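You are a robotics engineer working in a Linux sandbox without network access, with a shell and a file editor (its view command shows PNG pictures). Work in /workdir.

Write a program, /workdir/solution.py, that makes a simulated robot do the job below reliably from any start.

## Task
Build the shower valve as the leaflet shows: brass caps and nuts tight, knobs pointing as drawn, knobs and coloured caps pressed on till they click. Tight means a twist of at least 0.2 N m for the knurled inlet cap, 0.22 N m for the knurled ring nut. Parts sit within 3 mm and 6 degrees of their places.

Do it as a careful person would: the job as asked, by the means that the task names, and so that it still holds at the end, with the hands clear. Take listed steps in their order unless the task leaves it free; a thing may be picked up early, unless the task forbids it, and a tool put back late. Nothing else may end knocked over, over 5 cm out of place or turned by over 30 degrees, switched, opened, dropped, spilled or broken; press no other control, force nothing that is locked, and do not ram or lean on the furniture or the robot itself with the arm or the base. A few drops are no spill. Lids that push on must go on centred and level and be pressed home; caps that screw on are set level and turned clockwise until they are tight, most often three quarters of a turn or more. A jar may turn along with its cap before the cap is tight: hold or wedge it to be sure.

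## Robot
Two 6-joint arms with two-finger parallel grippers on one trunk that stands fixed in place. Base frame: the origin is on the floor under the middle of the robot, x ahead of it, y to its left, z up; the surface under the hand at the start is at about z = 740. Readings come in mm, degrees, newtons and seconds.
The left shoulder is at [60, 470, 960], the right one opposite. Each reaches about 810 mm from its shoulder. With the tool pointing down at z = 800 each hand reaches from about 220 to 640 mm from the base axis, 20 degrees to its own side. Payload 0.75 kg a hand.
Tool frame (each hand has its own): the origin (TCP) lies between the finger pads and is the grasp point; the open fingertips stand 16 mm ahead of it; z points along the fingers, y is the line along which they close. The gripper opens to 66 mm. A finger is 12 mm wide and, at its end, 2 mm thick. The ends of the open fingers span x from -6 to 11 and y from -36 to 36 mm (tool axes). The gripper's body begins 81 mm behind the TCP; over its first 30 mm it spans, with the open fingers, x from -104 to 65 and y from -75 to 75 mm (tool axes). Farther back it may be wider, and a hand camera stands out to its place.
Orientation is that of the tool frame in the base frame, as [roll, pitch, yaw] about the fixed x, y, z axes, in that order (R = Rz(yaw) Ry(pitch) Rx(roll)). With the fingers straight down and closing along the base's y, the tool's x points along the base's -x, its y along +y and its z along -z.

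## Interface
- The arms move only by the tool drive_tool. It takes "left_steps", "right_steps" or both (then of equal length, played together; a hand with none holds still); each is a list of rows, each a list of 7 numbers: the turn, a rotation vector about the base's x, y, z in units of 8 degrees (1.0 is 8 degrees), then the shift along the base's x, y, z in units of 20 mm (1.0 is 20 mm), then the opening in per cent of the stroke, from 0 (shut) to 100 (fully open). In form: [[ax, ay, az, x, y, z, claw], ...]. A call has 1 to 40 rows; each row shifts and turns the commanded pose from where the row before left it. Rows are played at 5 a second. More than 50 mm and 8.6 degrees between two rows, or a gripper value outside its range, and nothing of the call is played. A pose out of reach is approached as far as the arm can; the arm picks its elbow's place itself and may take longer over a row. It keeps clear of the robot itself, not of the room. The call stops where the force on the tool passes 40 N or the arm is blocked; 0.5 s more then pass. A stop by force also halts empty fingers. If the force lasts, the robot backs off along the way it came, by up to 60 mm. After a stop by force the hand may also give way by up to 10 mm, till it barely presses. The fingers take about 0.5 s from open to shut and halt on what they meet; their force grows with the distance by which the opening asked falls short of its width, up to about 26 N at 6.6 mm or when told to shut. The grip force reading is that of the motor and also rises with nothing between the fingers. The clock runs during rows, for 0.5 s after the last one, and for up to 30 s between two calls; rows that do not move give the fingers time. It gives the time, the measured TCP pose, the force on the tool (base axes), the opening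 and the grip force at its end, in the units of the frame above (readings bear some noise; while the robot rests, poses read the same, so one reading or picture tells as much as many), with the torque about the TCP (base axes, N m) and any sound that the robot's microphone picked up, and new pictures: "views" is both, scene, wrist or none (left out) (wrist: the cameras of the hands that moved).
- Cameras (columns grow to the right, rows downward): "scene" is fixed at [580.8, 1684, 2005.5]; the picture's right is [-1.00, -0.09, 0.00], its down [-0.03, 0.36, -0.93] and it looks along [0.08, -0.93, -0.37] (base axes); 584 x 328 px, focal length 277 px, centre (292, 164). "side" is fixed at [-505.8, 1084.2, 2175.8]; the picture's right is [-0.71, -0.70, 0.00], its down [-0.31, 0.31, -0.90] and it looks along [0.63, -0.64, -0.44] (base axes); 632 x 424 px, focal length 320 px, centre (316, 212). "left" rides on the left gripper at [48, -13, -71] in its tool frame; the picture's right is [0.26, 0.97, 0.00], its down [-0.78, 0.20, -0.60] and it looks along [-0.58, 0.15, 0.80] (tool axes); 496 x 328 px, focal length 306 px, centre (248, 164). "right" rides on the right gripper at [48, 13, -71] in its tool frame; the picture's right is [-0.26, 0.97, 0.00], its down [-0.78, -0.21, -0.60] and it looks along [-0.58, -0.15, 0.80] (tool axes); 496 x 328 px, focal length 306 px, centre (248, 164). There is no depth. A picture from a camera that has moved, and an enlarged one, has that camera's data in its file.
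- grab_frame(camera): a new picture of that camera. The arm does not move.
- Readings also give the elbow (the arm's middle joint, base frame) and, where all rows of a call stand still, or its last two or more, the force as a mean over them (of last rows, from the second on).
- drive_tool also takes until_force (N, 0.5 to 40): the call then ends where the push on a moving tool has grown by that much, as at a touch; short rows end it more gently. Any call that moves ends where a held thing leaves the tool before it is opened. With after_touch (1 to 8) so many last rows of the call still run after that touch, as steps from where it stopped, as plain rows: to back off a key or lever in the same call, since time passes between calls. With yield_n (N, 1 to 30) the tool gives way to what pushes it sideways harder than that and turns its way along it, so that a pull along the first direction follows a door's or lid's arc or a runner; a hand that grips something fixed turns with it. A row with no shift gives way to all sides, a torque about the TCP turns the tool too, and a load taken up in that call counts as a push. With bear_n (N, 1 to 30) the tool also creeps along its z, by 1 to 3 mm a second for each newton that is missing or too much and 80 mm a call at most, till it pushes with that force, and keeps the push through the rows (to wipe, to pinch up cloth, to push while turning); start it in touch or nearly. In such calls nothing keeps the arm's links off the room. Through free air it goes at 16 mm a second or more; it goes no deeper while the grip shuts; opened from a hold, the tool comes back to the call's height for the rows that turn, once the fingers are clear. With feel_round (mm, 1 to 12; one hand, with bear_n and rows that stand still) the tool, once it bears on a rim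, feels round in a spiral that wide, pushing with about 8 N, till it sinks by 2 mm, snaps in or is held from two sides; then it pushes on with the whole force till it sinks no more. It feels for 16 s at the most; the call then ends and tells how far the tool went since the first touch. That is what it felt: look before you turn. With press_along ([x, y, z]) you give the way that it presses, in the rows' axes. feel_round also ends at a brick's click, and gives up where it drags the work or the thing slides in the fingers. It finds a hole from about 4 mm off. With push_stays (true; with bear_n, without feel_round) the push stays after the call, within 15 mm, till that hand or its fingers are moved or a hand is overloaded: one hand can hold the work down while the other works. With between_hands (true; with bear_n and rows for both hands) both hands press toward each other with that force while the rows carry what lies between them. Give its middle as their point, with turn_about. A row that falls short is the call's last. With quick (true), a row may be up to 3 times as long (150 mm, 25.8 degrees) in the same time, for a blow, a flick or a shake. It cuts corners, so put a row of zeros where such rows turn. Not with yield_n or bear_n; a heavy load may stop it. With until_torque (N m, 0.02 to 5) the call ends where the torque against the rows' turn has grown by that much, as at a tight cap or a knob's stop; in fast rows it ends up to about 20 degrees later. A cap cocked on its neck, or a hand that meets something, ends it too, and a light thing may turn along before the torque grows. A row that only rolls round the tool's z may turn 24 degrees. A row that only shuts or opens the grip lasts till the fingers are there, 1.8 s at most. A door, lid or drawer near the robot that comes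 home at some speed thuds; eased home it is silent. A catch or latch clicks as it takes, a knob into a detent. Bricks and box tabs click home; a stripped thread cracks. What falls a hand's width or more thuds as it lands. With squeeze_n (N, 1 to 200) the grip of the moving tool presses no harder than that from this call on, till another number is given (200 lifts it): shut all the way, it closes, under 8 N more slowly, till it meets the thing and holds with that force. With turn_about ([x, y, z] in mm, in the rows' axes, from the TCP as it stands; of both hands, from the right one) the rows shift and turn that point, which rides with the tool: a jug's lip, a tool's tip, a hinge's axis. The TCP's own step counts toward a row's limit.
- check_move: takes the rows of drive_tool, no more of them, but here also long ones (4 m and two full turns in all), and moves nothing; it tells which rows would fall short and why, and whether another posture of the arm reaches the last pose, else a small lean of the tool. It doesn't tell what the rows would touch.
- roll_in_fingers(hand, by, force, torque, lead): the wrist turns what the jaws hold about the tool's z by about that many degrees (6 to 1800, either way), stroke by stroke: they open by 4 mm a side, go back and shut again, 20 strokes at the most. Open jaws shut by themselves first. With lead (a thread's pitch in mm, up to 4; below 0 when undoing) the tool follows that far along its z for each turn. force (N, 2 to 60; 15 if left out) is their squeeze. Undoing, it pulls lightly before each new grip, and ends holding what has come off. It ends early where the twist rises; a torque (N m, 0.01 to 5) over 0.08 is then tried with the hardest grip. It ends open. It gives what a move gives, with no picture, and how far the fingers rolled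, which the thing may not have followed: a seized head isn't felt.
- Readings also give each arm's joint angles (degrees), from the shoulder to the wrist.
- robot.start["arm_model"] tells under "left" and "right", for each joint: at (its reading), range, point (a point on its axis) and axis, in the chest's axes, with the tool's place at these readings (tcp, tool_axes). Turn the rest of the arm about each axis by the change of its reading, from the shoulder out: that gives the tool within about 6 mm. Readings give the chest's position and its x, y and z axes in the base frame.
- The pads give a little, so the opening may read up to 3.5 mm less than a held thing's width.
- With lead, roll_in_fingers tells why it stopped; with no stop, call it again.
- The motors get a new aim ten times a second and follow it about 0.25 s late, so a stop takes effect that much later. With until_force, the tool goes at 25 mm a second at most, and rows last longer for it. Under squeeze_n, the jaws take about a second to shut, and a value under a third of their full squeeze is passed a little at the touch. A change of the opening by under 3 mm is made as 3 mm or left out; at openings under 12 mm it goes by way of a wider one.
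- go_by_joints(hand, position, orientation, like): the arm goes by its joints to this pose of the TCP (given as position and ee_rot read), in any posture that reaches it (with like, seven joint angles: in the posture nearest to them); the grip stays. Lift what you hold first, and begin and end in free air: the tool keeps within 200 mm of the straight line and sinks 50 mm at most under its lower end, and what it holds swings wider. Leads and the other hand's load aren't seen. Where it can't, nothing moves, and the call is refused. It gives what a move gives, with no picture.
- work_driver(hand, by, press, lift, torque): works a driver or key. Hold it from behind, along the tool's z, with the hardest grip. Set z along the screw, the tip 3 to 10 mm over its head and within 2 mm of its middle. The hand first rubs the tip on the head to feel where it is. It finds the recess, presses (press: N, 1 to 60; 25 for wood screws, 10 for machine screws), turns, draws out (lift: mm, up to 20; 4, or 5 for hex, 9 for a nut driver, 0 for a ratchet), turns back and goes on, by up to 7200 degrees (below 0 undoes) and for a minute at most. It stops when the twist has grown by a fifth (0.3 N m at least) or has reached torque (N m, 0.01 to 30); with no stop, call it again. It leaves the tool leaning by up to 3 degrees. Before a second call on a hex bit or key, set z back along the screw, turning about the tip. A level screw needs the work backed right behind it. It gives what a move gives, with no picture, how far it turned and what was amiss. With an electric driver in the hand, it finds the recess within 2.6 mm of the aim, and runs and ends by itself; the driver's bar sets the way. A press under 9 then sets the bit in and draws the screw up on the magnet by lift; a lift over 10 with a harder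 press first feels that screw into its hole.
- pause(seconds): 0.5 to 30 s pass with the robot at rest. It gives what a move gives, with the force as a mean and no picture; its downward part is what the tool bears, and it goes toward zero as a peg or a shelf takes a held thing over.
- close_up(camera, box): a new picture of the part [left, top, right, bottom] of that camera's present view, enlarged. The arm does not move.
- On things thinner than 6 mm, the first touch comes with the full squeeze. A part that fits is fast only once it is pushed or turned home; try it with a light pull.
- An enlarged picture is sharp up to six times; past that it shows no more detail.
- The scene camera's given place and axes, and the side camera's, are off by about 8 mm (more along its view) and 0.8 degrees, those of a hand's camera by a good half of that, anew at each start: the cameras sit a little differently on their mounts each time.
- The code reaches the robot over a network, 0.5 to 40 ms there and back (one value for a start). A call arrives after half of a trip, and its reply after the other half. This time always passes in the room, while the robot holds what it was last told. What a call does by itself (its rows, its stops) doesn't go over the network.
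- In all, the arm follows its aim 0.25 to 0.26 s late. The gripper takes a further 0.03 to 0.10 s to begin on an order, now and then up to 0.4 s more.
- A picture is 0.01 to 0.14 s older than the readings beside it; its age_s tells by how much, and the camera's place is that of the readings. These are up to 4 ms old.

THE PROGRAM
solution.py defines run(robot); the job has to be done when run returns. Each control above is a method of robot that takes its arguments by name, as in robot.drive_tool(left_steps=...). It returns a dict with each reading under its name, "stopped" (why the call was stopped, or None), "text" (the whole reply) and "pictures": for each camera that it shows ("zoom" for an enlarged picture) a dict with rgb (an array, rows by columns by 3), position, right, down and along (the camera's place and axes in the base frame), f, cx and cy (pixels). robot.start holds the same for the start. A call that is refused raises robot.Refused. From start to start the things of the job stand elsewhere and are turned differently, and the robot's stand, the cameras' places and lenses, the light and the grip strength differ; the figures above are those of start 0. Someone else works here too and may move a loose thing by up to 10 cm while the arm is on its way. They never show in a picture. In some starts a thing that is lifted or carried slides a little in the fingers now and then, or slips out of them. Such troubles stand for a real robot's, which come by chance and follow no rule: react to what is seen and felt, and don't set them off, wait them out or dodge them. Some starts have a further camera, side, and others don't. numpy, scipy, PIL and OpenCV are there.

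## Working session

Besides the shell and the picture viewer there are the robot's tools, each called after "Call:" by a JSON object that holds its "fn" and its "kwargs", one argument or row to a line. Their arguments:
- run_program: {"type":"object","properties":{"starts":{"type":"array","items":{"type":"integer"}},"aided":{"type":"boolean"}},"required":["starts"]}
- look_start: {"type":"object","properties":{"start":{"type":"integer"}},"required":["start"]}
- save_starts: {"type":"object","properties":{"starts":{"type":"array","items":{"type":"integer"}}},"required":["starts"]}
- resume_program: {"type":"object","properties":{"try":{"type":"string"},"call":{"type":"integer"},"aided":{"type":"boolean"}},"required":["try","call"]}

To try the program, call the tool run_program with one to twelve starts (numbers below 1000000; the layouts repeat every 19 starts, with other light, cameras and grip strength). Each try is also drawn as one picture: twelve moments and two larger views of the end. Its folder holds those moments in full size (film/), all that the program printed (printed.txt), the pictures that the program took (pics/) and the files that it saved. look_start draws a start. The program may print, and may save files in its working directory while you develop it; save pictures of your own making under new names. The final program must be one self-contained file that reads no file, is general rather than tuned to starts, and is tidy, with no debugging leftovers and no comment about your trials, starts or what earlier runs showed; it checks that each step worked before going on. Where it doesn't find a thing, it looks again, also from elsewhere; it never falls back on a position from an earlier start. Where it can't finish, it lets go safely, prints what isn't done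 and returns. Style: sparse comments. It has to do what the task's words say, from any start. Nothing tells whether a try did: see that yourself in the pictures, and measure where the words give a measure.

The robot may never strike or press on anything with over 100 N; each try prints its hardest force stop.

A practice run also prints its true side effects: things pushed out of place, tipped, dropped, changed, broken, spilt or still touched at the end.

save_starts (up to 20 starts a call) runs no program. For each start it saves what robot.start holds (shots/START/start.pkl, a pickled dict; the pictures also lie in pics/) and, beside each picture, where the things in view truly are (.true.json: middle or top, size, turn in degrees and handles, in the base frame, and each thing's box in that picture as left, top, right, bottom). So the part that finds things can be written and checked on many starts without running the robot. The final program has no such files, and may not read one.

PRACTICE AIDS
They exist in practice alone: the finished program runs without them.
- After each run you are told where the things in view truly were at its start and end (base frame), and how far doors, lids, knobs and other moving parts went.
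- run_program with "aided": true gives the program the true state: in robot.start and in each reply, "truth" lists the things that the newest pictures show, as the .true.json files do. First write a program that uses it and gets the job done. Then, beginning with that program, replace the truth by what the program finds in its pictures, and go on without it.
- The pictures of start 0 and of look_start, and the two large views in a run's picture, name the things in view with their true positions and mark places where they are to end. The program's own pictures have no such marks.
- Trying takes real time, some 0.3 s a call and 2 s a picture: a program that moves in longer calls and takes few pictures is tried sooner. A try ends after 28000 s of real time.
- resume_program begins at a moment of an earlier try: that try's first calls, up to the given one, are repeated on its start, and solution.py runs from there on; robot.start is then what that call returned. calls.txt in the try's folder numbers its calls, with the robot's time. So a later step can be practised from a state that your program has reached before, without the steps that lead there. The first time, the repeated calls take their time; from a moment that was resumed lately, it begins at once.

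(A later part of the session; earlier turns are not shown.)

```bash
cd /workdir/dev/src; cat a_kin.py b_arm.py c_view.py
```

```text
"""Builds the shower valve with both arms, guided by the two hand cameras."""
import cv2
import numpy as np
from scipy.optimize import least_squares
from scipy.spatial.transform import Rotation

# ---------------------------------------------------------------- geometry

X, Y, Z = np.eye(3)
DOWN = np.diag([-1.0, 1.0, -1.0])
DEG = np.pi / 180
norm = np.linalg.norm


def unit(v):
    return v / (norm(v, axis=-1, keepdims=True) + 1e-12)


def rot(v):
    return Rotation.from_rotvec(v).as_matrix()


def rotvec(R):
    return Rotation.from_matrix(R).as_rotvec()


def wrap(a):
    return (a + np.pi) % (2 * np.pi) - np.pi


def angle(a, b):
    return np.arccos(np.clip(unit(a) @ unit(b), -1, 1))


def heading(v):
    return np.arctan2(v[1], v[0])


def swing(a, b):
    """The shortest turn that takes direction a to direction b."""
    axis = np.cross(a, b)
    return rot(unit(axis if norm(axis) > 1e-9 else np.cross(a, X + 0.1 * Y)) * angle(a, b))


def pose(p=(0, 0, 0), R=None):
    T = np.eye(4)
    T[:3, 3] = p
    if R is not None:
        T[:3, :3] = R
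    return T


def inv(T):
    return pose(-T[:3, :3].T @ T[:3, 3], T[:3, :3].T)


def apply(T, P):
    return np.asarray(P, float) @ T[:3, :3].T + T[:3, 3]


def nudge(T, d):
    """T shifted by d[:3] and turned about its own origin by d[3:], in the outer axes."""
    return pose(T[:3, 3] + d[:3], rot(d[3:]) @ T[:3, :3])


def gap(A, B):
    """The nudge that takes B to A."""
    return np.r_[A[:3, 3] - B[:3, 3], rotvec(A[:3, :3] @ B[:3, :3].T)]


def raised(T, dz):
    return pose((0, 0, dz)) @ T


def spun(a):
    return pose(R=rot(a * Z))


def flat(T):
    """T stood level at the same place."""
    return pose(T[:3, 3], swing(T[:3, 2], Z) @ T[:3, :3])


# -------------------------------------------------------------- kinematics

UPPER, CRANK, FORE, HAND = 305.85, np.arctan2(60, 300), 300.0, 199.8
FLANGE = np.array([[0.0, 0, 1], [0, 1, 0], [-1, 0, 0]])
LOW = np.array([-120, -60, 30, -110, 16, -168]) * DEG
HIGH = np.array([120, 67, 165, 110, 120, 168]) * DEG


def axis_turn(k, a):
    R = np.eye(3)
    i, j = (k + 1) % 3, (k + 2) % 3
    R[i, i] = R[j, j] = np.cos(a)
    R[j, i], R[i, j] = np.sin(a), -np.sin(a)
    return R


def forward(q):
    """The tool's pose, counted from the shoulder."""
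    R = axis_turn(2, q[0])
    a, b = q[1] + CRANK, q[1] + q[2]
    wrist = R @ (UPPER * np.sin(a) + FORE * np.sin(b), 0, UPPER * np.cos(a) + FORE * np.cos(b))
    R = R @ axis_turn(1, b - np.pi / 2) @ axis_turn(0, q[3]) @ axis_turn(1, q[4])
    R = R @ axis_turn(0, q[5]) @ FLANGE
    return pose(wrist + HAND * R[:, 2], R)


def inverse(T):
    """Joint angles for a pose counted from the shoulder; a straight elbow if it is too far."""
    w = T[:3, 3] - HAND * T[:3, 2]
    bend = np.arccos(np.clip((w @ w - UPPER ** 2 - FORE ** 2) / (2 * UPPER * FORE), -1, 1))
    lift = np.arctan2(norm(w[:2]), w[2]) - np.arctan2(FORE * np.sin(bend), UPPER + FORE * np.cos(bend))
    R = axis_turn(2, heading(w)) @ axis_turn(1, lift + bend - np.pi / 2)
    R = R.T @ T[:3, :3] @ FLANGE.T
    return np.array([heading(w), lift - CRANK, bend + CRANK, np.arctan2(R[1, 0], -R[2, 0]),
                     np.arccos(np.clip(R[0, 0], -1, 1)), np.arctan2(R[0, 1], R[0, 2])])


def leverage(q):
    """How far the arm's weight pulls on each joint, in half metres."""
    hand = 0.2 * np.sin(q[1] + q[2] + q[4] * np.cos(q[3]))
    fore = 0.6 * np.sin(q[1] + q[2]) + hand
    return np.array([0, 0.75 * np.sin(q[1] + CRANK) + fore, fore, 0, hand, 0])

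# ------------------------------------------------------------------ motion

TIP = 16.0
TIPS = np.array([3.5, 0, TIP])
STROKE = 66.0
SAG = np.array([0, 1.36, 0.54, 0, 0.3, 0]) * DEG
STIFFNESS = np.array([43, 265, 227, 10, 37, 10.4]) * 1000
JITTER = np.array([0.05, 0.14, 0.13, 0.09, 0.11, 0.11]) * DEG


class Trouble(Exception):
    """A step did not work out; it may be tried again."""


def between(A, B, t):
    return nudge(A, t * gap(B, A))


def eased(n):
    """Fractions of a way for n full rows and two shorter ones at its end."""
    steps = np.r_[np.ones(n), 0.55, 0.2] if n > 1 else np.ones(1)
    return np.cumsum(steps) / steps.sum()


def camera_pose(picture):
    return pose(picture["position"], rot(rotvec(np.transpose([picture["right"], picture["down"], picture["along"]]))))


class Arm:
    """One arm. Poses are true ones: readings corrected by the measured joint offsets."""

    def __init__(self, robot, hand):
        self.robot, self.hand = robot, hand
        self.side = 1 if hand == "left" else -1
        start = robot.start
        self.shoulder = pose(np.add(start["chest position"], start["arm_model"][hand]["point"][1]))
        self.given_shoulder = self.shoulder
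        self.offset = np.zeros(6)
        self.droop = np.zeros(6)
        self.friction = 1.0
        self.claw = 100.0
        self.load = np.zeros(6)
        self.heard = ""
        self.read(start)
        self.mount = inv(self.tool()) @ camera_pose(start["pictures"][hand])
        self.given_mount = self.mount
        self.aim = self.q - SAG * leverage(self.q)

    def read(self, reply):
        R = Rotation.from_euler("xyz", reply[self.hand + "_ee_rot"], degrees=True).as_matrix()
        self.q = inverse(inv(self.given_shoulder) @ pose(reply[self.hand + "_position"], R))
        self.width = reply[self.hand + "_gripper_width"]
        self.force = np.array(reply[self.hand + "_force"])
        self.torque = reply[self.hand + "_torque"][2]
        self.reply = reply

    def tool(self, q=None):
        q = self.q if q is None else q
        return self.shoulder @ forward(q + self.offset + self.droop * leverage(q))

    def joints(self, T):
        q = inverse(inv(self.shoulder) @ T) - self.offset
        return q - self.droop * leverage(q)

    def margin(self, T):
        """How far the pose lies inside the joints' ranges; below zero it is out of reach."""
        q = self.joints(T)
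        return min((q - LOW).min(), (HIGH - q).min())

    def band(self, q):
        """How far a joint's aim has to lead before friction lets it move."""
        return np.array([0.16, self.friction * (0.57 + 0.64 * leverage(q)[1]), 0.22, 0.1, 0.2, 0.13]) * DEG

    def lead(self):
        return self.aim - self.load + SAG * leverage(self.q) - self.q

    def drive(self, path, hold=0, loads=None, touching=False, sliding=True, **options):
        """Plays one row for each set of joint angles, with sag, friction and loads made up for."""
        start, at, aim, rows = self.q, self.q, self.aim, []
        lead = np.clip(self.lead(), -self.band(at), self.band(at))
        for q, self.load in zip(path, loads or [np.zeros(6)] * len(path)):
            moves = np.abs(q - at) > 0.03 * DEG
            lead = np.where(moves, np.sign(q - at) * self.band(q), lead) * sliding
            at = np.where(moves, q, at)
            goal = at + lead - SAG * leverage(at) + self.load
            d = gap(forward(goal), forward(aim))
            n = int(max(norm(d[:3]) / 49, norm(d[3:]) / ((25 if options.get("quick") else 8.5) * DEG))) + 1
            rows += [[*d[3:] / n / (8 * DEG), *d[:3] / n / 20, self.claw]] * n
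            aim = goal
        rows += [[0.0] * 6 + [self.claw]] * hold
        for i in range(0, len(rows), 40):
            steps = [[float(v) for v in row] for row in rows[i:i + 40]]
            self.read(self.robot.drive_tool(**{self.hand + "_steps": steps}, **options))
            self.heard += str(self.reply.get("heard", ""))
            if self.reply["stopped"]:
                break
        self.aim = aim
        if self.reply["stopped"]:
            self.lose_aim()
        elif len(path) and not touching:
            miss = at - self.q
            self.aim = aim - miss * (1 if max(abs(at - start)) > 8 * DEG or max(abs(miss)) > DEG else 0.5)
        return self.reply

    def lose_aim(self):
        """After a stop, or a move that the robot steered itself, the aim is about where the arm is."""
        self.load = np.zeros(6)
        self.aim = self.q - SAG * leverage(self.q)

    def line(self, T, step=12.0, **options):
        here = self.tool()
        d = gap(T, here)
        n = int(max(norm(d[:3]) / step, norm(d[3:]) / (6 * DEG))) + 1
        return self.drive([self.joints(between(here, T, t)) for t in eased(n)], **options)

    def bend(self, force, point=10 * Z):
        """How far the joints give when a point of the tool exerts this force."""
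        here = apply(self.tool(), point)
        J = np.array([apply(self.tool(self.q + d), point) - here for d in np.eye(6) * 1e-4]) * 1e4
        return J @ force / STIFFNESS

    def push(self, T, force, step=3.0, **options):
        """Moves toward a pose while bearing on what is in the way with a force."""
        here, load = self.tool(), self.bend(-force * Z)
        shares = eased(int(norm(gap(T, here)[:3]) / step) + 1)
        return self.drive([self.joints(between(here, T, t)) for t in shares], touching=True,
                          loads=[self.load + t * (load - self.load) for t in shares], **options)

    def settle(self, T, within=0.7, tries=5):
        """Closes in on a pose, moving only those joints that are worth their jitter."""
        weight = np.array([1, 1, 0.45, 45, 45, 25])
        for _ in range(tries):
            here = self.tool()
            error = weight * gap(T, here)
            if norm(error) < within:
                break
            J = np.array([weight * gap(self.tool(self.q + d), here) for d in np.eye(6) * 1e-4]).T * 1e4
            best = (np.inf, None)
            for mask in range(1, 64):
                use = [j for j in range(6) if mask >> j & 1]
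                step = np.zeros(6)
                step[use] = np.linalg.lstsq(J[:, use], error, rcond=None)[0]
                cost = norm(J @ step - error) ** 2 + norm(J[:, use] * JITTER[use]) ** 2
                best = min(best, (cost, step), key=lambda b: b[0])
            self.drive([self.q + best[1]])
        return norm(weight * gap(T, self.tool()))

    def grip(self, width, squeeze=200):
        self.claw = float(np.clip(100 * width / STROKE, 0, 100))
        self.drive([], hold=1, touching=True, squeeze_n=squeeze)
        return self.width

    def relax(self):
        self.drive([self.q], touching=True, sliding=False)

    def twist(self, turn, force=0, pace=8 * DEG, **options):
        """Rolls the last joint alone, clockwise as seen from above; gives how far it went."""
        start, n = self.q, int(abs(turn) / pace) + 1
        self.drive([start + np.eye(6)[5] * turn * (i + 1) / n for i in range(n)], touching=True, sliding=False,
                   loads=[self.bend(-force * Z)] * n, **options)
        return self.q[5] - start[5]

    def route(self, T, floor):
        """Poses that lead up to the floor height, over by the joints, and down to a pose."""
        here = self.tool()
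        ends = [raised(P, max(0, floor - P[2, 3])) for P in (here, T)]
        a, b = (np.clip(self.joints(P), LOW, HIGH) for P in ends)
        over = [self.tool(a + t * (b - a)) for t in np.linspace(0, 1, 30)]
        over = [raised(P, max(0, floor - P[2, 3])) for P in over]
        up = [between(here, ends[0], t) for t in np.linspace(0, 1, 6)]
        down = [between(ends[1], T, t) for t in np.linspace(0, 1, 6)]
        return np.array(up + over + down)

    def travel(self, T, floor=0):
        poses = self.route(T, floor)
        qs = np.clip([self.joints(P) for P in poses], LOW, HIGH)
        steps = np.array([gap(B, A) for A, B in zip(poses, poses[1:])])
        pace = np.where((np.arange(len(steps)) < 5) | (np.arange(len(steps)) > 35), 20, 42)
        cost = np.maximum(norm(steps[:, :3], axis=1) / pace, norm(steps[:, 3:], axis=1) / (7.8 * DEG))
        cost = np.r_[0, np.cumsum(cost + 1e-9)]
        at = eased(int(cost[-1] + 0.3) + 1) * cost[-1]
        self.drive(np.transpose([np.interp(at, cost, q) for q in qs.T]))
        if self.reply["stopped"]:
            raise Trouble(f"the {self.hand} arm was stopped on its way: {self.reply['stopped']}")

    def plumb(self, point, roll=None):
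        """The pose with the fingers straight down at a point and the last joint at this angle."""
        q = self.joints(pose(point, rot(self.outward(point) * Z) @ DOWN))
        return pose(point, rot(self.outward(point) * Z) @ DOWN) @ spun((self.q[5] if roll is None else roll) - q[5])

    def touching(self, point):
        """The pose with the fingertips on a point, leaning no more than the reach asks for."""
        for lean in range(0, 36, 5):
            R = rot(self.outward(point) * Z) @ rot(-lean * DEG * Y) @ DOWN
            if self.distance(point - (HAND + TIP) * R[:, 2]) < 565:
                break
        return pose(point - R @ TIPS, R)

    def distance(self, points):
        return norm(np.asarray(points)[..., :2] - self.shoulder[:2, 3], axis=-1)

    def outward(self, point):
        return heading(point - self.shoulder[:3, 3])

    def picture(self, point=None, span=None):
        """A new view; with a point, an enlarged one of about span mm round it."""
        if point is None:
            return self.view(self.robot.grab_frame(camera=self.hand), self.hand)
        lens = self.robot.start["pictures"][self.hand]
        P = apply(inv(self.tool() @ self.mount), point)
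        size = SIZE * np.clip(lens["f"] * span / P[2] / SIZE[1], 0.2, 1)
        corner = np.clip((lens["cx"], lens["cy"]) + lens["f"] * P[:2] / P[2] - size / 2, 0, SIZE - size)
        box = [float(v) for v in (*corner, *(corner + size))]
        return self.view(self.robot.close_up(camera=self.hand, box=box), "zoom")

    def view(self, reply, name):
        picture = reply["pictures"][name]
        self.q = inverse(inv(self.given_shoulder) @ camera_pose(picture) @ inv(self.given_mount))
        return View(picture, self)

    def viewpoint(self, point, distance, turn=0, pitch=0, roll=0, floor=890):
        """A reachable pose that shows the point just ahead of the fingers, near the given angles."""
        sight = apply(self.mount, distance * unit(np.array([0, -0.2, 1])))
        options = [(abs(a) + 1.5 * abs(b) + 1.5 * abs(c), turn + a, pitch + b, roll + c)
                   for a in range(-120, 121, 20) for b in (0, -10, 10, 20, 30, 45) for c in (0, -15, 15, -30, 30)]
        for _, a, b, c in sorted(options):
            R = rot((self.outward(point) + a * DEG) * Z) @ rot(-b * DEG * Y) @ rot(c * DEG * X) @ DOWN
            T = pose(point - R @ sight, R)
            T = raised(T, max(0, floor - T[2, 3]))
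            if max(abs(b), abs(c)) <= 35 and self.margin(T) > 3 * DEG:
                return T
        raise Trouble(f"the {self.hand} camera can't get a view of {np.round(point)}")

    def park(self):
        self.travel(self.shoulder @ pose((260, 0, 20), DOWN), 930)

# ---------------------------------------------------------------- pictures

BRASS, WHITE, GREY, DARK, RED, BLUE, GREEN, MAT, CHROME = range(9)
SIZE = np.array([496, 328])


def soft(x):
    return 0.5 + 0.5 * np.tanh(x)


def sample(image, u):
    u = np.clip(u - 0.5, -9, 999).astype(np.float32)
    return cv2.remap(image, u, None, cv2.INTER_LINEAR, borderMode=cv2.BORDER_REPLICATE)


def finger_edges(width):
    """The outline of both fingers in the tool frame, as pairs of points."""
    edges = np.array([[(-1.3, 0, 16), (-16.1, 4.1, -24)], [(-1.3, 0, 16), (8.3, 0, 16)],
                      [(8.3, 2.4, 16), (16.45, 19.5, -24)]]) + width / 2 * Y
    return np.array([edges, edges * (1, -1, 1)])


class View:
    """A picture of a hand camera, with the maps that models are scored on."""

    def __init__(self, picture, arm):
        self.rgb, self.f = picture["rgb"], picture["f"]
        self.centre = np.array([picture["cx"], picture["cy"]], float)
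        self.arm, self.q, self.width = arm, arm.q.copy(), arm.width
        self.cache, self.fix = {}, np.eye(4)

    def pose(self):
        return self.fix @ self.arm.tool(self.q) @ self.arm.mount

    def pixels(self, P):
        return self.centre + self.f * P[..., :2] / np.maximum(P[..., 2:], 5)

    def project(self, P):
        return self.pixels(apply(inv(self.pose()), P))

    def cached(self, key, make):
        if key not in self.cache:
            self.cache[key] = make()
        return self.cache[key]

    def clear(self):
        """1 where neither a finger nor the picture's border is in the way."""
        def make():
            mask = np.zeros(SIZE[::-1], np.uint8)
            mask[2:-2, 2:-2] = 1
            for edges, side in zip(finger_edges(self.width), (1, -1)):
                far = edges[:, 0] + 1.45 * (edges[:, 1] - edges[:, 0])
                P = np.vstack([edges[:, 0], far, far[0] + 70 * side * Y, edges[2, 1] + 45 * side * Y])
                hull = cv2.convexHull(self.pixels(apply(inv(self.arm.mount), P)).astype(np.int32))
                cv2.fillConvexPoly(mask, hull, 0)
                cv2.polylines(mask, [hull], True, 0, int(self.f / 60) + 3)
            return mask
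        return self.cached("clear", make)

    def shows(self, u):
        return sample(self.clear(), np.atleast_2d(u)[None])[0] > 0

    def lab(self):
        def make():
            lab = cv2.cvtColor(self.rgb.astype(np.float32) / 255, cv2.COLOR_RGB2Lab)
            return cv2.GaussianBlur(lab, (0, 0), 0.8)
        return self.cached("lab", make)

    def colours(self):
        """For each material, how much each pixel speaks for it (up to 100) or against it."""
        def make():
            logs = np.log(cv2.GaussianBlur(self.rgb.astype(np.float32), (0, 0), 0.7) + 8)
            a, b, light = logs[..., 0] - logs[..., 1], logs[..., 2] - logs[..., 1], logs[..., 1]
            lit = soft((light - 4.15) * 6)
            red, blue = soft((a - 0.62) * 8) * soft((b + 0.35) * 8), soft((b - 0.17) * 10)
            green = soft((-a - 0.27) * 14) * (1 - blue) * lit
            neutral = soft((b + 0.23) * 14) * soft((a + 0.03) * 20) * (1 - red) * (1 - blue)
            brass = soft((-b - 0.62) * 8)
            glare = soft((light - 5.42) * 15)
            mat = soft((0.05 - a) * 15) * soft((b + 0.45) * 10) * (1 - blue) * (1 - green) * lit
            likes = [np.maximum(brass, 0.6 * glare), np.maximum(neutral, 0.45 * mat) * lit,
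                     np.maximum(neutral, 0.6 * glare), (1 - lit) * (1 - brass) * (1 - red) * (1 - blue),
                     red, blue, green, mat, 0 * a + 0.5]
            return np.int8((np.array(likes) * 200 - 100) * self.clear())
        return self.cached("colours", make)

    def ridges(self, blur):
        """Thin edges spread by a blur, with their direction as two harmonics."""
        def thin():
            gx, gy = cv2.Sobel(self.lab(), -1, 1, 0) / 8, cv2.Sobel(self.lab(), -1, 0, 1) / 8
            xx, xy, yy = (gx * gx).sum(2), (gx * gy).sum(2), (gy * gy).sum(2)
            a = np.arctan2(2 * xy, xx - yy)
            m = np.sqrt(0.5 * (xx + yy + np.hypot(xx - yy, 2 * xy)))
            v, u = np.indices(m.shape, dtype=np.float32)
            c, s = np.cos(a / 2), np.sin(a / 2)
            crest = (m >= cv2.remap(m, u + c, v + s, 1)) & (m >= cv2.remap(m, u - c, v - s, 1))
            e = crest * np.clip((m - 0.8) / 2.5, 0, 1) * self.clear()
            return np.dstack([e * np.cos(a), e * np.sin(a), e * np.cos(2 * a), e * np.sin(2 * a)])

        def make():
            m = cv2.GaussianBlur(self.cached("thin", thin), (0, 0), blur) * (2.8 * blur)
            return m / np.maximum(1, norm(m[..., 2:], axis=2, keepdims=True))
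        return self.cached(blur, make)

    def snap(self, P, along, reach):
        """The picture's edges next to model points: places, normals and weights."""
        u = self.pixels(P)
        t = unit(self.pixels(P + 0.01 * along) - u)
        n = t[:, ::-1] * (1, -1)
        s = np.arange(-reach - 1.5, reach + 1.51, 0.5)
        across = u[:, None] + n[:, None] * s[:, None]
        strip = sum(sample(self.lab(), across + k * t[:, None]) for k in (-1.5, 0, 1.5)) / 3
        g, s = norm(strip[:, 4:] - strip[:, :-4], axis=2), s[3:-3]
        crest = (g[:, 1:-1] >= g[:, 2:]) & (g[:, 1:-1] >= g[:, :-2])
        merit = np.minimum(g[:, 1:-1], 20) * crest * np.exp(-0.5 * (s / (0.6 * reach)) ** 2)
        i, k = np.arange(len(u)), merit.argmax(1)
        a, b, c = g[i, k], g[i, k + 1], g[i, k + 2]
        shift = s[k] + np.clip(0.25 * (a - c) / np.minimum(a - 2 * b + c, -1e-6), -0.3, 0.3)
        weight = np.clip((b - 2) / 6, 0, 1) * (merit.max(1) > 0) * self.shows(u)
        return shift, n, weight
```

```bash
cd /workdir/dev/src; cat d_shape.py e_things.py ee_search.py
```

```text
# ------------------------------------------------------------------ models


def ring(x, y, z, r, n):
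    a = (np.arange(n) + 0.5) * 2 * np.pi / n
    return np.c_[x + r * np.cos(a), y + r * np.sin(a), np.full(n, z), -np.sin(a), np.cos(a), 0 * a]


def stroke(a, b, spacing):
    a, b = np.array(a, float), np.array(b, float)
    n = int(norm(b - a) / spacing) + 1
    return np.c_[a + np.outer((np.arange(n) + 0.5) / n, b - a), np.tile(unit(b - a), (n, 1))]


def frame(x, y, z):
    c = [(-x, -y, z), (x, -y, z), (x, y, z), (-x, y, z)]
    return list(zip(c, c[1:] + c[:1]))


def spread(n):
    """n points spread evenly over the unit square."""
    return (np.arange(n) + 0.5) / n, (np.arange(n) * 0.618034 + 0.3) % 1


class Shape:
    """Upright tubes (x, y, z0, z1, inner, outer radius, material), boxes and extra edges."""

    def __init__(self, tubes=(), boxes=(), lines=(), bevel=0.3, spacing=1.6):
        self.tubes, self.boxes, self.lines = list(tubes), list(boxes), list(lines)
        self.bevel, self.spacing = bevel, spacing
        edges = [stroke(a, b, spacing) for a, b in self.lines]
        faces = []
        for x, y, z0, z1, ri, ro, material in self.tubes:
            b = min(bevel, (z1 - z0) / 3)
            for r, side in ((ro, 1), (ri, -1))[:2 if ri else 1]:
                for z in (z1 - b, z0 + b)[:2 if z1 - z0 > 1 else 1]:
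                    edges.append(ring(x, y, z, r - side * b, int(6.28 * r / spacing) + 4))
                s, t = spread(int(6.28 * r * (z1 - z0) / spacing ** 2 / 2) + 1)
                n = np.c_[np.cos(6.283 * t), np.sin(6.283 * t), 0 * t]
                faces.append((r * n + (x, y, z0) + np.outer(s * (z1 - z0), Z), side * n, material))
            s, t = spread(int(3.14 * (ro * ro - ri * ri) / spacing ** 2 / 2) + 1)
            r = np.sqrt(ri * ri + s * (ro * ro - ri * ri))
            for z, side in ((z1, 1), (z0, -1)):
                faces.append((np.c_[x + r * np.cos(6.283 * t), y + r * np.sin(6.283 * t), z + 0 * t],
                              side * Z, material))
        for lo, hi, material in self.boxes:
            size = np.subtract(hi, lo)
            for k in range(3):
                s, t = spread(int(size[k - 1] * size[k - 2] / spacing ** 2 / 2) + 1)
                for side in (0, 1):
                    P = np.roll(np.c_[side + 0 * s, s, t], k, axis=1) * size + lo
                    faces.append((P, np.eye(3)[k] * (2 * side - 1), material))
        self.edges = np.vstack(edges)
        self.points = np.vstack([P for P, _, _ in faces])
        self.normals = np.vstack([np.broadcast_to(n, P.shape) for P, n, _ in faces])
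        self.materials = np.concatenate([np.full(len(P), m) for P, _, m in faces])
        self.low, self.high = self.points.min(0), self.points.max(0)
        self.middle = (self.low[2] + self.high[2]) / 2 * Z
        self.radius = norm(self.points - self.middle, axis=1).max()

    def hidden(self, P, eye, skin):
        D = eye - P
        D = np.where(np.abs(D) < 1e-6, 1e-6, D)
        out = np.zeros(len(P), bool)
        dd = D[:, 0] ** 2 + D[:, 1] ** 2
        for x, y, z0, z1, ri, ro, _ in self.tubes:
            ta, tb = (z0 + skin - P[:, 2]) / D[:, 2], (z1 - skin - P[:, 2]) / D[:, 2]
            ta, tb = np.maximum(np.minimum(ta, tb), 0), np.minimum(np.maximum(ta, tb), 1)
            u, v = P[:, 0] - x, P[:, 1] - y
            oo, od = u * u + v * v, u * D[:, 0] + v * D[:, 1]
            near, first, last = (oo + t * (2 * od + t * dd) for t in (np.clip(-od / dd, ta, tb), ta, tb))
            wall = np.maximum(first, last) > (ri + skin) ** 2 if ri else True
            out |= (tb > ta) & (near < (ro - skin) ** 2) & wall & (z1 - z0 > 2 * skin)
        for lo, hi, _ in self.boxes:
            ta, tb = (np.add(lo, skin) - P) / D, (np.subtract(hi, skin) - P) / D
            out |= np.minimum(np.maximum(ta, tb).min(1), 1) > np.maximum(np.minimum(ta, tb).max(1), 0)
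        return out

    def distance(self, P):
        """From points to the shape, with its tubes taken as solid."""
        sides = [np.stack([np.hypot(P[..., 0] - x, P[..., 1] - y) - r, np.maximum(z0 - P[..., 2], P[..., 2] - z1)], -1)
                 for x, y, z0, z1, _, r, _ in self.tubes]
        sides += [np.maximum(lo - P, P - hi) for lo, hi, _ in self.boxes]
        return np.min([norm(np.maximum(d, 0), axis=-1) + np.minimum(d.max(-1), 0) for d in sides], axis=0)

    def outline(self, eye):
        """Edge points and their directions, as seen from an eye in the shape's frame."""
        edges = [self.edges]
        for x, y, z0, z1, _, r, _ in self.tubes:
            d = eye[:2] - (x, y)
            if z1 - z0 > 2 and norm(d) > r:
                for a in heading(d) + np.arccos(r / norm(d)) * np.array([-1, 1]):
                    u, v = x + r * np.cos(a), y + r * np.sin(a)
                    step = self.spacing * norm(eye - (x, y, z0)) / norm(d)
                    edges.append(stroke((u, v, z0), (u, v, z1), step))
        edges = np.vstack(edges)
        return edges[~self.hidden(edges[:, :3], eye, self.bevel + 0.15)]

    def skin(self, eye):
        """Visible surface points, their materials and the areas that they stand for."""
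        facing = (unit(eye - self.points) * self.normals).sum(1)
        i = np.flatnonzero(facing > 0.05)
        i = i[~self.hidden(self.points[i] + 0.06 * self.normals[i], eye, 0.02)]
        return self.points[i], self.materials[i], facing[i] * 2 * self.spacing ** 2


def thinned(weights, n):
    """Indices of n points drawn evenly by weight."""
    total = np.cumsum(weights)
    return np.searchsorted(total, (np.arange(n) + 0.5) / n * total[-1])


class Sight:
    """What a view should show of a shape near a pose; scores many such poses at once."""

    def __init__(self, shape, view, T, n=120, others=()):
        self.view, self.camera = view, inv(view.pose())
        eye = view.pose()[:3, 3]
        edges = shape.outline(apply(inv(T), eye))
        points, materials, areas = shape.skin(apply(inv(T), eye))
        areas = areas * np.where(np.isin(materials, (RED, BLUE, GREEN)) & (shape.materials[0] != materials), 4, 1)
        for other, U in others:
            local = inv(U) @ T
            edges = edges[~other.hidden(apply(local, edges[:, :3]), apply(inv(U), eye), -0.3)]
            areas = areas * ~other.hidden(apply(local, points), apply(inv(U), eye), -0.3)
        self.all_edges = edges
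        self.length = len(edges) * shape.spacing
        self.area = min(areas.sum(), 12 * self.length)
        if not len(edges):
            edges = shape.edges
        self.edges = np.float32(edges[thinned(np.ones(len(edges)), n)])
        i = thinned(areas + 1e-9, n)
        self.points, self.materials = np.float32(points[i]), materials[i]
        self.scale = view.f / norm(eye - apply(T, shape.middle))

    def score(self, poses, blur):
        """Agreement of colours and of edges, each from -1 to 1; the blur is in mm."""
        view = self.view
        M = np.float32(self.camera @ poses)
        R, t = M[:, :3, :3].transpose(0, 2, 1), M[:, None, :3, 3]
        u = np.clip(view.pixels(self.points @ R + t), 0, SIZE - 1).astype(int)
        colour = view.colours()[self.materials, u[..., 1], u[..., 0]].mean(1) / 100
        P, along = self.edges[:, :3] @ R + t, self.edges[:, 3:] @ R
        tx, ty = (along[..., k] * P[..., 2] - P[..., k] * along[..., 2] for k in (0, 1))
        size = tx * tx + ty * ty + 1e-9
        c, s = (ty * ty - tx * tx) / size, -2 * tx * ty / size
        u = view.pixels(P)
        m = sample(view.ridges(int(2 ** np.clip(np.round(np.log2(blur * self.scale)), 0, 3))), u)
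        edge = 0.6 * (m[..., 0] * c + m[..., 1] * s) + 0.4 * (m[..., 2] * (c * c - s * s) + m[..., 3] * 2 * c * s)
        return colour, (edge * ((u > 0) & (u < SIZE)).all(2)).mean(1)


def merit(sights, poses, blur):
    """Evidence for each pose, as an area in square millimetres a view."""
    total = 0
    for sight in sights:
        colour, edge = sight.score(poses, blur)
        total = total + colour * sight.area + edge * sight.length * 5
    return total / len(sights)


def nudged(T, d, pivot):
    R = rot(d[:, 3:])
    poses = np.tile(np.eye(4), (len(d), 1, 1))
    poses[:, :3, :3] = R @ T[:3, :3]
    poses[:, :3, 3] = pivot + d[:, :3] + R @ (T[:3, 3] - pivot)
    return poses


def hunt(shape, views, T, cover, blurs, others=(), n=160):
    """Cross-entropy search round a pose; cover is the covariance of the search."""
    rng = np.random.default_rng(0)
    leash, gone = np.linalg.inv(cover + 1e-10 * np.eye(6)), np.zeros(6)
    for i, blur in enumerate(blurs):
        if i % 3 == 0:
            sights = [Sight(shape, view, T, others=others) for view in views]
        d = rng.normal(size=(n, 6)) @ np.linalg.cholesky(cover + 1e-10 * np.eye(6)).T
        d[0] = 0
        pivot = apply(T, shape.middle)
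        scores = merit(sights, nudged(T, d, pivot), blur)
        astray = np.maximum((((gone + d) @ leash) * (gone + d)).sum(1) - 16, 0)
        best = d[np.argsort(astray * 0.01 * sights[0].area - scores)[:n // 10]]
        gone = gone + best.mean(0)
        cover = 0.25 * cover + 0.75 * best.T @ best / len(best)
        T = nudged(T, best.mean(0)[None], pivot)[0]
    return T, scores.max()


def edge_terms(view, edges, T, reach):
    """Normal equations for a nudge of T that lays model edges on the picture's."""
    camera = view.pose()
    M = inv(camera) @ T
    P = apply(M, edges[:, :3])
    keep = view.shows(view.pixels(P))
    if keep.sum() < 6:
        return np.zeros((6, 6)), np.zeros(6), 0, 0
    P, edges = P[keep], edges[keep]
    reach = float(np.clip(reach * view.f / np.median(P[:, 2]), 1.5, 14))
    shift, n, weight = view.snap(P, edges[:, 3:] @ M[:3, :3].T, reach)
    g = (np.c_[n, -(n * P[:, :2]).sum(1) / P[:, 2]] * view.f / P[:, 2:]) @ camera[:3, :3].T
    A = np.c_[g, np.cross(edges[:, :3] @ T[:3, :3].T, g)]
    sigma = max(0.55, reach / 3)
    weight = weight / (1 + (shift / sigma) ** 2) ** 1.5
    W = weight / sigma ** 2 / 4
    return A.T @ (A * W[:, None]), A.T @ (W * shift), weight.sum(), len(P)


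def align(shape, views, T, reaches, prior, cover, others=()):
    """Fits the edges; gives the pose, its information and the share of edges that were met."""
    belief = np.linalg.inv(cover)
    for i, reach in enumerate(reaches):
        if i % 3 == 0:
            outlines = [Sight(shape, view, T, 1, others).all_edges for view in views]
        H, g, met, count = map(sum, zip(*(edge_terms(v, e, T, reach) for v, e in zip(views, outlines))))
        T = nudge(T, np.linalg.solve(H + belief, g + belief @ gap(prior, T)))
    return T, H, met / max(count, 12)


def locate(shape, views, T, cover, others=(), reach=2.5):
    """Searches round a pose and then fits the edges; gives the pose and the share of edges met."""
    rough, _ = hunt(shape, views, T, cover, np.geomspace(reach, 0.4, 9), others, 150)
    fits = [align(shape, views, U, (1, 0.8, 0.6, 0.5, 0.4), T, cover, others) for U in (rough, T)]
    return max(fits, key=lambda fit: fit[2])[::2]


def variances(mm, degrees):
    return np.diag(np.r_[np.ones(3) * mm, np.ones(3) * degrees * DEG] ** 2)


def grid(box, step):
    x, y = np.meshgrid(np.arange(box[0], box[1] + 1, step), np.arange(box[2], box[3] + 1, step))
    return np.c_[x.ravel(), y.ravel()]


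def sweep(shape, views, box, step, yaws, z, blur, n=90):
    """Scores an upright shape all over a box (x0, x1, y0, y1): the poses and their merits."""
    places = grid(box, step)
    poses, scores = [], []
    for yaw in yaws:
        T = pose((*places.mean(0), z), rot(yaw * Z))
        poses.append(np.tile(T, (len(places), 1, 1)))
        poses[-1][:, :2, 3] = places
        scores.append(merit([Sight(shape, view, T, n) for view in views], poses[-1], blur))
    return np.concatenate(poses), np.concatenate(scores)


def attitudes(tilts):
    """Turns that tilt an upright thing by these angles, toward all sides."""
    turns = []
    for tilt in np.array(tilts) * DEG:
        n = int(14 * np.sin(tilt)) + 1
        turns += [rot(tilt * np.array([np.cos(a), np.sin(a), 0])) for a in np.arange(n) * 2 * np.pi / n]
    return turns


def lowest(shape, T):
    return (shape.points @ T[2, :3]).min() + T[2, 3]


def best_spin(shape, views, T, blur=1.0):
    """Turns a keyed thing about its axis to where its key, button or lever shows."""
    for spins in (np.arange(0, 360, 15), np.arange(-9, 10, 3)):
        options = [T @ spun(a * DEG) for a in spins]
        T = max(options, key=lambda U: merit([Sight(shape, v, U, 700) for v in views], U[None], blur)[0])
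    return T

# ------------------------------------------------------------------ things

TABLE, BOARD = 740.0, 748.0
INLET, SOCKET = 102.0, 38.0

MAT_SHAPE = Shape(boxes=[((-135, -125, 0), (135, 125, 8), MAT)], lines=frame(135, 125, 7.6), spacing=6)


def body_shape(fitted=()):
    """The valve body (x from red to blue, the dots toward -y) with the steps done so far."""
    tubes, lines = [], frame(124.5, 44.6, 4.7)
    for side, bore, dot in ((-1, 14.7, RED), (1, 11.7, BLUE)):
        tubes += [(side * SOCKET, 0, 50.3, 60, bore, 17.5, BRASS), (side * SOCKET, 0, 34.2, 50.3, bore, 20.1, BRASS),
                  (side * INLET, 0, 25.8, 39.5, 7.3, 10.2, BRASS), (side * INLET, 0, 8, 25.8, 7.3, 13.5, BRASS),
                  (side * 69, 0, 34.2, 47.9, 0, 3.3, BRASS), (0, side * 20, 34.2, 47.9, 0, 3.3, BRASS),
                  (side * 90, -32, 5, 5.2, 0, 5.75, dot)]
    boxes = [((-125, -45, 0), (125, 45, 5), GREY), ((-75, -26, 5), (75, 26, 34.2), BRASS),
             ((-125, -10, 8), (125, 10, 24), BRASS), ((28, 0, 9), (48, 54, 29), BRASS)]
    for kind, at in fitted:
        shape, d = kind.shape, np.array([at, 0, kind.seat])
        tubes += [(x + at, y, z0 + kind.seat, z1 + kind.seat, *rest) for x, y, z0, z1, *rest in shape.tubes]
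        boxes += [(lo + d, hi + d, material) for lo, hi, material in shape.boxes]
        lines += [(a + d, b + d) for a, b in shape.lines]
    return Shape(tubes, boxes, lines, spacing=3)


def hand_shape(width):
    """Boxes round the fingers and the housing, in the tool frame."""
    boxes = [((-104, -75, -140), (65, 75, -81), DARK)]
    for z1, z0 in zip((17, 10, 3, -5, -15, -30, -50), (10, 3, -5, -15, -30, -50, -81)):
        t = (16 - z0) / 40
        for side in (1, -1):
            y0, y1 = sorted(side * (width / 2 + np.array([1 + 4 * t, 3 + 17.1 * t])))
            boxes.append(((-2 - 14.8 * t, y0, z0), (9 + 8.2 * t, y1, z1), DARK))
    return Shape(boxes=boxes, lines=frame(65, 75, -81), spacing=40)


def finger_points(width):
    points = []
    for z in (16, 12, 7, 1, -6, -14, -24, -36, -50, -66):
        t = (16 - z) / 40
        points += [(x, side * (width / 2 + y), z) for x in np.linspace(-1.3 - 14.8 * t, 8.3 + 8.2 * t, 3 + int(2 * t))
                   for y in (4.1 * t, 2.4 + 17.1 * t) for side in (1, -1)]
    return np.array(points)


HOUSING = np.array([(x, y, -81) for x in np.linspace(-104, 65, 9) for y in np.linspace(-75, 75, 8)]
                   + [(x, y, -69) for x in (35, 62) for y in (-35, 0, 35)])


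def clearance(points, poses, things):
    """For each pose, the least distance from points that ride with it to these things."""
    P = points @ poses[:, :3, :3].transpose(0, 2, 1) + poses[:, None, :3, 3]
    least = P[..., 2] - TABLE
    for shape, T in things:
        Q = apply(inv(T), P)
        near = ((Q > shape.low - 25) & (Q < shape.high + 25)).all(-1)
        least[near] = np.minimum(least[near], shape.distance(Q[near]))
    return least.min(1)


def lug(half, reach, root, z0, z1, material):
    """A box that stands out toward -y, and its edges."""
    lines = [((x, -reach, z), (x, -root, z)) for x in (half, -half) for z in (z0, z1)]
    lines += [((x, -reach, z0), (x, -reach, z1)) for x in (half, -half)]
    lines += [((-half, -reach, z), (half, -reach, z)) for z in (z0, z1)]
    return dict(boxes=[((-half, -reach, z0), (half, 1 - root, z1), material)], lines=lines)


class Kind:
    """A sort of part, with z up from its foot.

    grip: the height at which the fingertips hold it, and its width there.
    way: its foot's heights over the table where it meets the body, where it is let go, and at the end.
    press: the height of the face that is pressed home, and the fingers' opening for that."""

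    def __init__(self, name, rings, grip, way, press=None, torque=None, bevel=0.3, spacing=1.6, key=None):
        self.name, self.press, self.torque, self.keyed = name, press, torque, key is not None
        (self.tips, self.width), (self.entry, self.start, self.seat) = grip, way
        tubes = [row if len(row) == 7 else (0, 0, *row) for row in rings]
        self.shape = Shape(tubes, bevel=bevel, spacing=spacing, **(key or {}))
        self.plain = Shape(tubes, bevel=bevel, spacing=spacing)
        self.height = self.shape.high[2]
        self.material = np.bincount(self.shape.materials).argmax()
        self.heart = self.shape.points[self.shape.materials == self.material, 2].mean() * Z


def cartridge(name, r, material):
    rings = [(0, 4.4, 0, r, material), (4.4, 6.3, 0, r + 0.1, DARK), (6.3, 14.4, 0, r, material),
             (14.4, 16.3, 0, r + 0.1, DARK), (16.3, 25.8, 0, r, material), (25.8, 28.2, 0, 17.1, material),
             (28.2, 42.7, 0, 12.5, material), (42.7, 65, 0, 3.85, BRASS)]
    return Kind(name, rings, (29.5, 25), (60, 36.5, 34.3), (42.7, 15), bevel=0.1, key=lug(3, 16.95, r, 20.5, 28.4, RED))


def knob(name, hole, key):
    rings = [(8, 32, hole, 20.7, DARK), (8, 22, 0, hole, DARK), (0, 8, 14.5, 20.7, DARK)]
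    return Kind(name, rings, (9, 41), (92, 82.3, 81.1), (32, 24), bevel=0.35, key=key)


def index_cap(name, r, peg, material):
    rings = [(8.2, 14, 0, r, material), (0, 8.2, 0, peg, material)]
    return Kind(name, rings, (7.5, 2 * r), (113.1, 108.5, 105.4), (14, 0), bevel=0.1, spacing=1.2)


def cover_plate():
    lines = [((-72, y, 8), (72, y, 8)) for y in (29.6, -29.6)] + [((x, -24, 8), (x, 24, 8)) for x in (77.6, -77.6)]
    for x in (SOCKET, -SOCKET):
        rim = ring(x, 0, 8, 23.7, 32)[:, :3]
        lines += list(zip(rim, np.roll(rim, 1, axis=0)))
    boxes = [((x0, y0, 0), (x1, y1, 7.9), GREY) for x0, x1, y0, y1 in (
        (-78, -62, -24, 24), (-14, 14, -24, 24), (62, 78, -24, 24), (-78, 78, -30, -24), (-78, 78, 24, 30))]
    dots = [(-70, 0, 8, 8.2, 0, 5, RED), (70, 0, 8, 8.2, 0, 5, BLUE)]
    return Kind("cover plate", dots, (-5, 60), (79.5, 50, 48.1), spacing=2.5, key=dict(boxes=boxes, lines=lines))


CHECK = Kind("check valve", [(6.1, 24, 0, 7.1, WHITE), (0, 3.9, 0, 7.1, WHITE), (3.9, 6.1, 0, 7.2, DARK),
                             (24, 24.1, 0, 4.5, GREEN)], (10, 14), (39.5, 33, 26.3), (24, 0), spacing=1)
INLET_CAP = Kind("inlet cap", [(0, 19.4, 10.7, 13.7, BRASS), (19.4, 24, 0, 13, BRASS)],
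                 (7, 27), (39.5, 35, 30.3), torque=0.2, bevel=0.4)
THERMOSTAT = cartridge("thermostat cartridge", 13.9, WHITE)
FLOW = cartridge("flow cartridge", 10.9, BLUE)
NUT = Kind("ring nut", [(0, 12.5, 17.5, 19.7, BRASS), (12.5, 16, 12.9, 19.5, BRASS)],
           (3, 40), (64.5, 56, 51.6), torque=0.22, bevel=0.05)
STOP = Kind("stop ring", [(0, 9, 4.1, 10.9, BRASS), (9, 10, 5.2, 10.8, BRASS)],
            (2, 22), (99.5, 79, 77.8), bevel=0, spacing=1.2)
SLEEVE = Kind("sleeve", [(0, 45, 21.1, 22.7, CHROME)], (18, 45), (67.6, 37, 34.5), bevel=0.05, spacing=2.2)
PLATE = cover_plate()
TEMPERATURE = knob("temperature knob", 7.9, lug(4.4, 25.4, 20.7, 16.2, 28.4, RED))
LEVER = knob("lever knob", 5.9, lug(3.8, 41.9, 20.7, 20.3, 29.5, CHROME))
RED_CAP = index_cap("red cap", 12.4, 5, RED)
BLUE_CAP = index_cap("blue cap", 10.5, 3.5, BLUE)

INNER_STEPS = [(CHECK, -INLET), (CHECK, INLET), (INLET_CAP, -INLET), (INLET_CAP, INLET),
               (THERMOSTAT, -SOCKET), (FLOW, SOCKET), (NUT, -SOCKET), (NUT, SOCKET), (STOP, -SOCKET)]
TRIM_STEPS = [(SLEEVE, -SOCKET), (SLEEVE, SOCKET), (PLATE, 0.0), (TEMPERATURE, -SOCKET), (LEVER, SOCKET),
              (RED_CAP, -SOCKET), (BLUE_CAP, SOCKET)]
STEPS = INNER_STEPS + TRIM_STEPS
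BODY_SHAPE = body_shape()


class Part:
    def __init__(self, kind, T):
        self.kind, self.shape, self.T = kind, kind.shape, T

    def middle(self):
        return apply(self.T, self.shape.middle)

    def tilt(self):
        return angle(self.T[:3, 2], Z)

# --------------------------------------------------------------- searching

RESTING = (0, 22, 50, 90, 180)
ANYHOW = (0, 20, 42, 65, 90, 115, 150, 180)


def best_views(views, point, radius, n):
    """The views that show a place best."""
    rim = ring(*point, radius, 8)[:, :3]
    worth = [view.shows(view.project(rim)).mean() ** 4 * view.f / norm(view.pose()[:3, 3] - point) ** 2
             * (apply(inv(view.pose()), point)[2] > 50) for view in views]
    return [views[i] for i in np.argsort(worth)[::-1][:n] if worth[i] > 0.15 * max(worth)]


def material_maps(views, box, body):
    """For each material, a map from above of where all views agree that it is."""
    places, layers = grid(box, 3), []
    for z in (TABLE + 7, BOARD + 6, BOARD + 17):
        P = np.c_[places, np.full(len(places), z)]
        total, count = 0, 0
        for view in views:
            local = apply(inv(view.pose()), P)
            u = np.clip(view.pixels(local), 0, SIZE - 1).astype(int)
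            shown = (view.clear()[u[:, 1], u[:, 0]] > 0) & (local[:, 2] > 50)
            shown[shown] = ~body.shape.hidden(apply(inv(body.T), P[shown]), apply(inv(body.T), view.pose()[:3, 3]), -2)
            weight = shown * (300 / norm(local, axis=1)) ** 2
            total, count = total + weight * (view.colours()[:, u[:, 1], u[:, 0]] + 100.0) / 200, count + weight
        layers.append((total / np.maximum(count, 1)) ** 2)
    return places, np.max(layers, axis=0).reshape(CHROME + 1, -1, len(np.unique(places[:, 0])))


def peaks(places, scores, least, apart, n):
    found = []
    for i in np.argsort(-scores):
        if scores[i] < least or len(found) == n:
            break
        if all(norm(places[i] - places[j]) > apart for j in found):
            found.append(i)
    return found


def blobs(kind, places, maps):
    """Where the colour of a kind of part shows."""
    reach = kind.width / 2
    blurred = cv2.GaussianBlur(np.float32(maps[kind.material]), (0, 0), 0.2 * reach)
    tops = blurred >= cv2.dilate(blurred, np.ones((5, 5), np.uint8))
    return places[peaks(places, (blurred * tops).ravel(), 0.1, reach, 9)]


def outlines(kind, views, box):
    """Where the outline of a shiny part shows: poses, best first."""
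    found = []
    for x, y in grid((box[0] + 45, box[1] + 30, box[2] + 45, box[3] + 30), 90):
        seen = best_views(views, np.array([x, y, BOARD + 20]), 50, 4)
        yaws, z = (np.arange(0, 180, 6) * DEG, BOARD + 7) if kind is PLATE else ([0], BOARD - 1)
        if seen:
            found.append(sweep(kind.plain if kind is SLEEVE else kind.shape, seen, (x - 45, x + 44, y - 45, y + 44),
                               7 if kind is PLATE else 3, yaws, z, 5 if kind is PLATE else 3))
    poses, scores = (np.concatenate(column) for column in zip(*found))
    return poses[peaks(poses[:, :2, 3], scores, 0, 25, 3 if kind is PLATE else 8)]


def recognise(kind, views, place, floor, tilts, others=(), guesses=3):
    """The best pose of a round part that rests near a place, and its merit."""
    shape, rough = kind.plain, []
    shifts = np.c_[np.random.default_rng(0).normal(size=(90, 3)) * (5, 5, 2.5), np.zeros((90, 3))]
    for R in attitudes([tilt for tilt in tilts if tilt <= 90 or kind is not SLEEVE]):
        T = pose(np.r_[place[:2], 0] - R @ kind.heart, R)
        poses = nudged(raised(T, floor - lowest(shape, T)), shifts * (1 + (kind is SLEEVE and R[2, 2] < 0.99)), np.zeros(3))
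        scores = merit([Sight(shape, view, poses[0], 70, others) for view in views], poses, 2.5)
        rough.append((scores.max(), poses[scores.argmax()]))
    rough.sort(key=lambda r: -r[0])
    if rough[0][0] < 0:
        return rough[0][::-1]
    picks = []
    for _, T in rough:
        if len(picks) < guesses and all(angle(T[:3, 2], U[:3, 2]) > 28 * DEG for U in picks):
            picks.append(T)
    picks = [hunt(shape, views, T, variances(2.5, 10), np.geomspace(2.5, 0.6, 9), others, 110)[0] for T in picks]
    return best_of(shape, views, picks, others)


def best_of(shape, views, poses, others=()):
    merits = [merit([Sight(shape, view, T, 400, others) for view in views], T[None], 0.6)[0] for T in poses]
    return poses[np.argmax(merits)], max(merits)


def recognise_plate(views, T):
    cover = variances((5, 5, 3), (2, 2, 3))
    T = hunt(PLATE.shape, views, T, cover, np.geomspace(4, 0.6, 12))[0]
    return best_of(PLATE.shape, views, [T, T @ spun(np.pi)])


def overlap(a, b):
    """How deep two parts reach into each other."""
    return -min(p.shape.distance(apply(inv(p.T) @ q.T, q.shape.points[::5])).min() for p, q in ((a, b), (b, a)))
```

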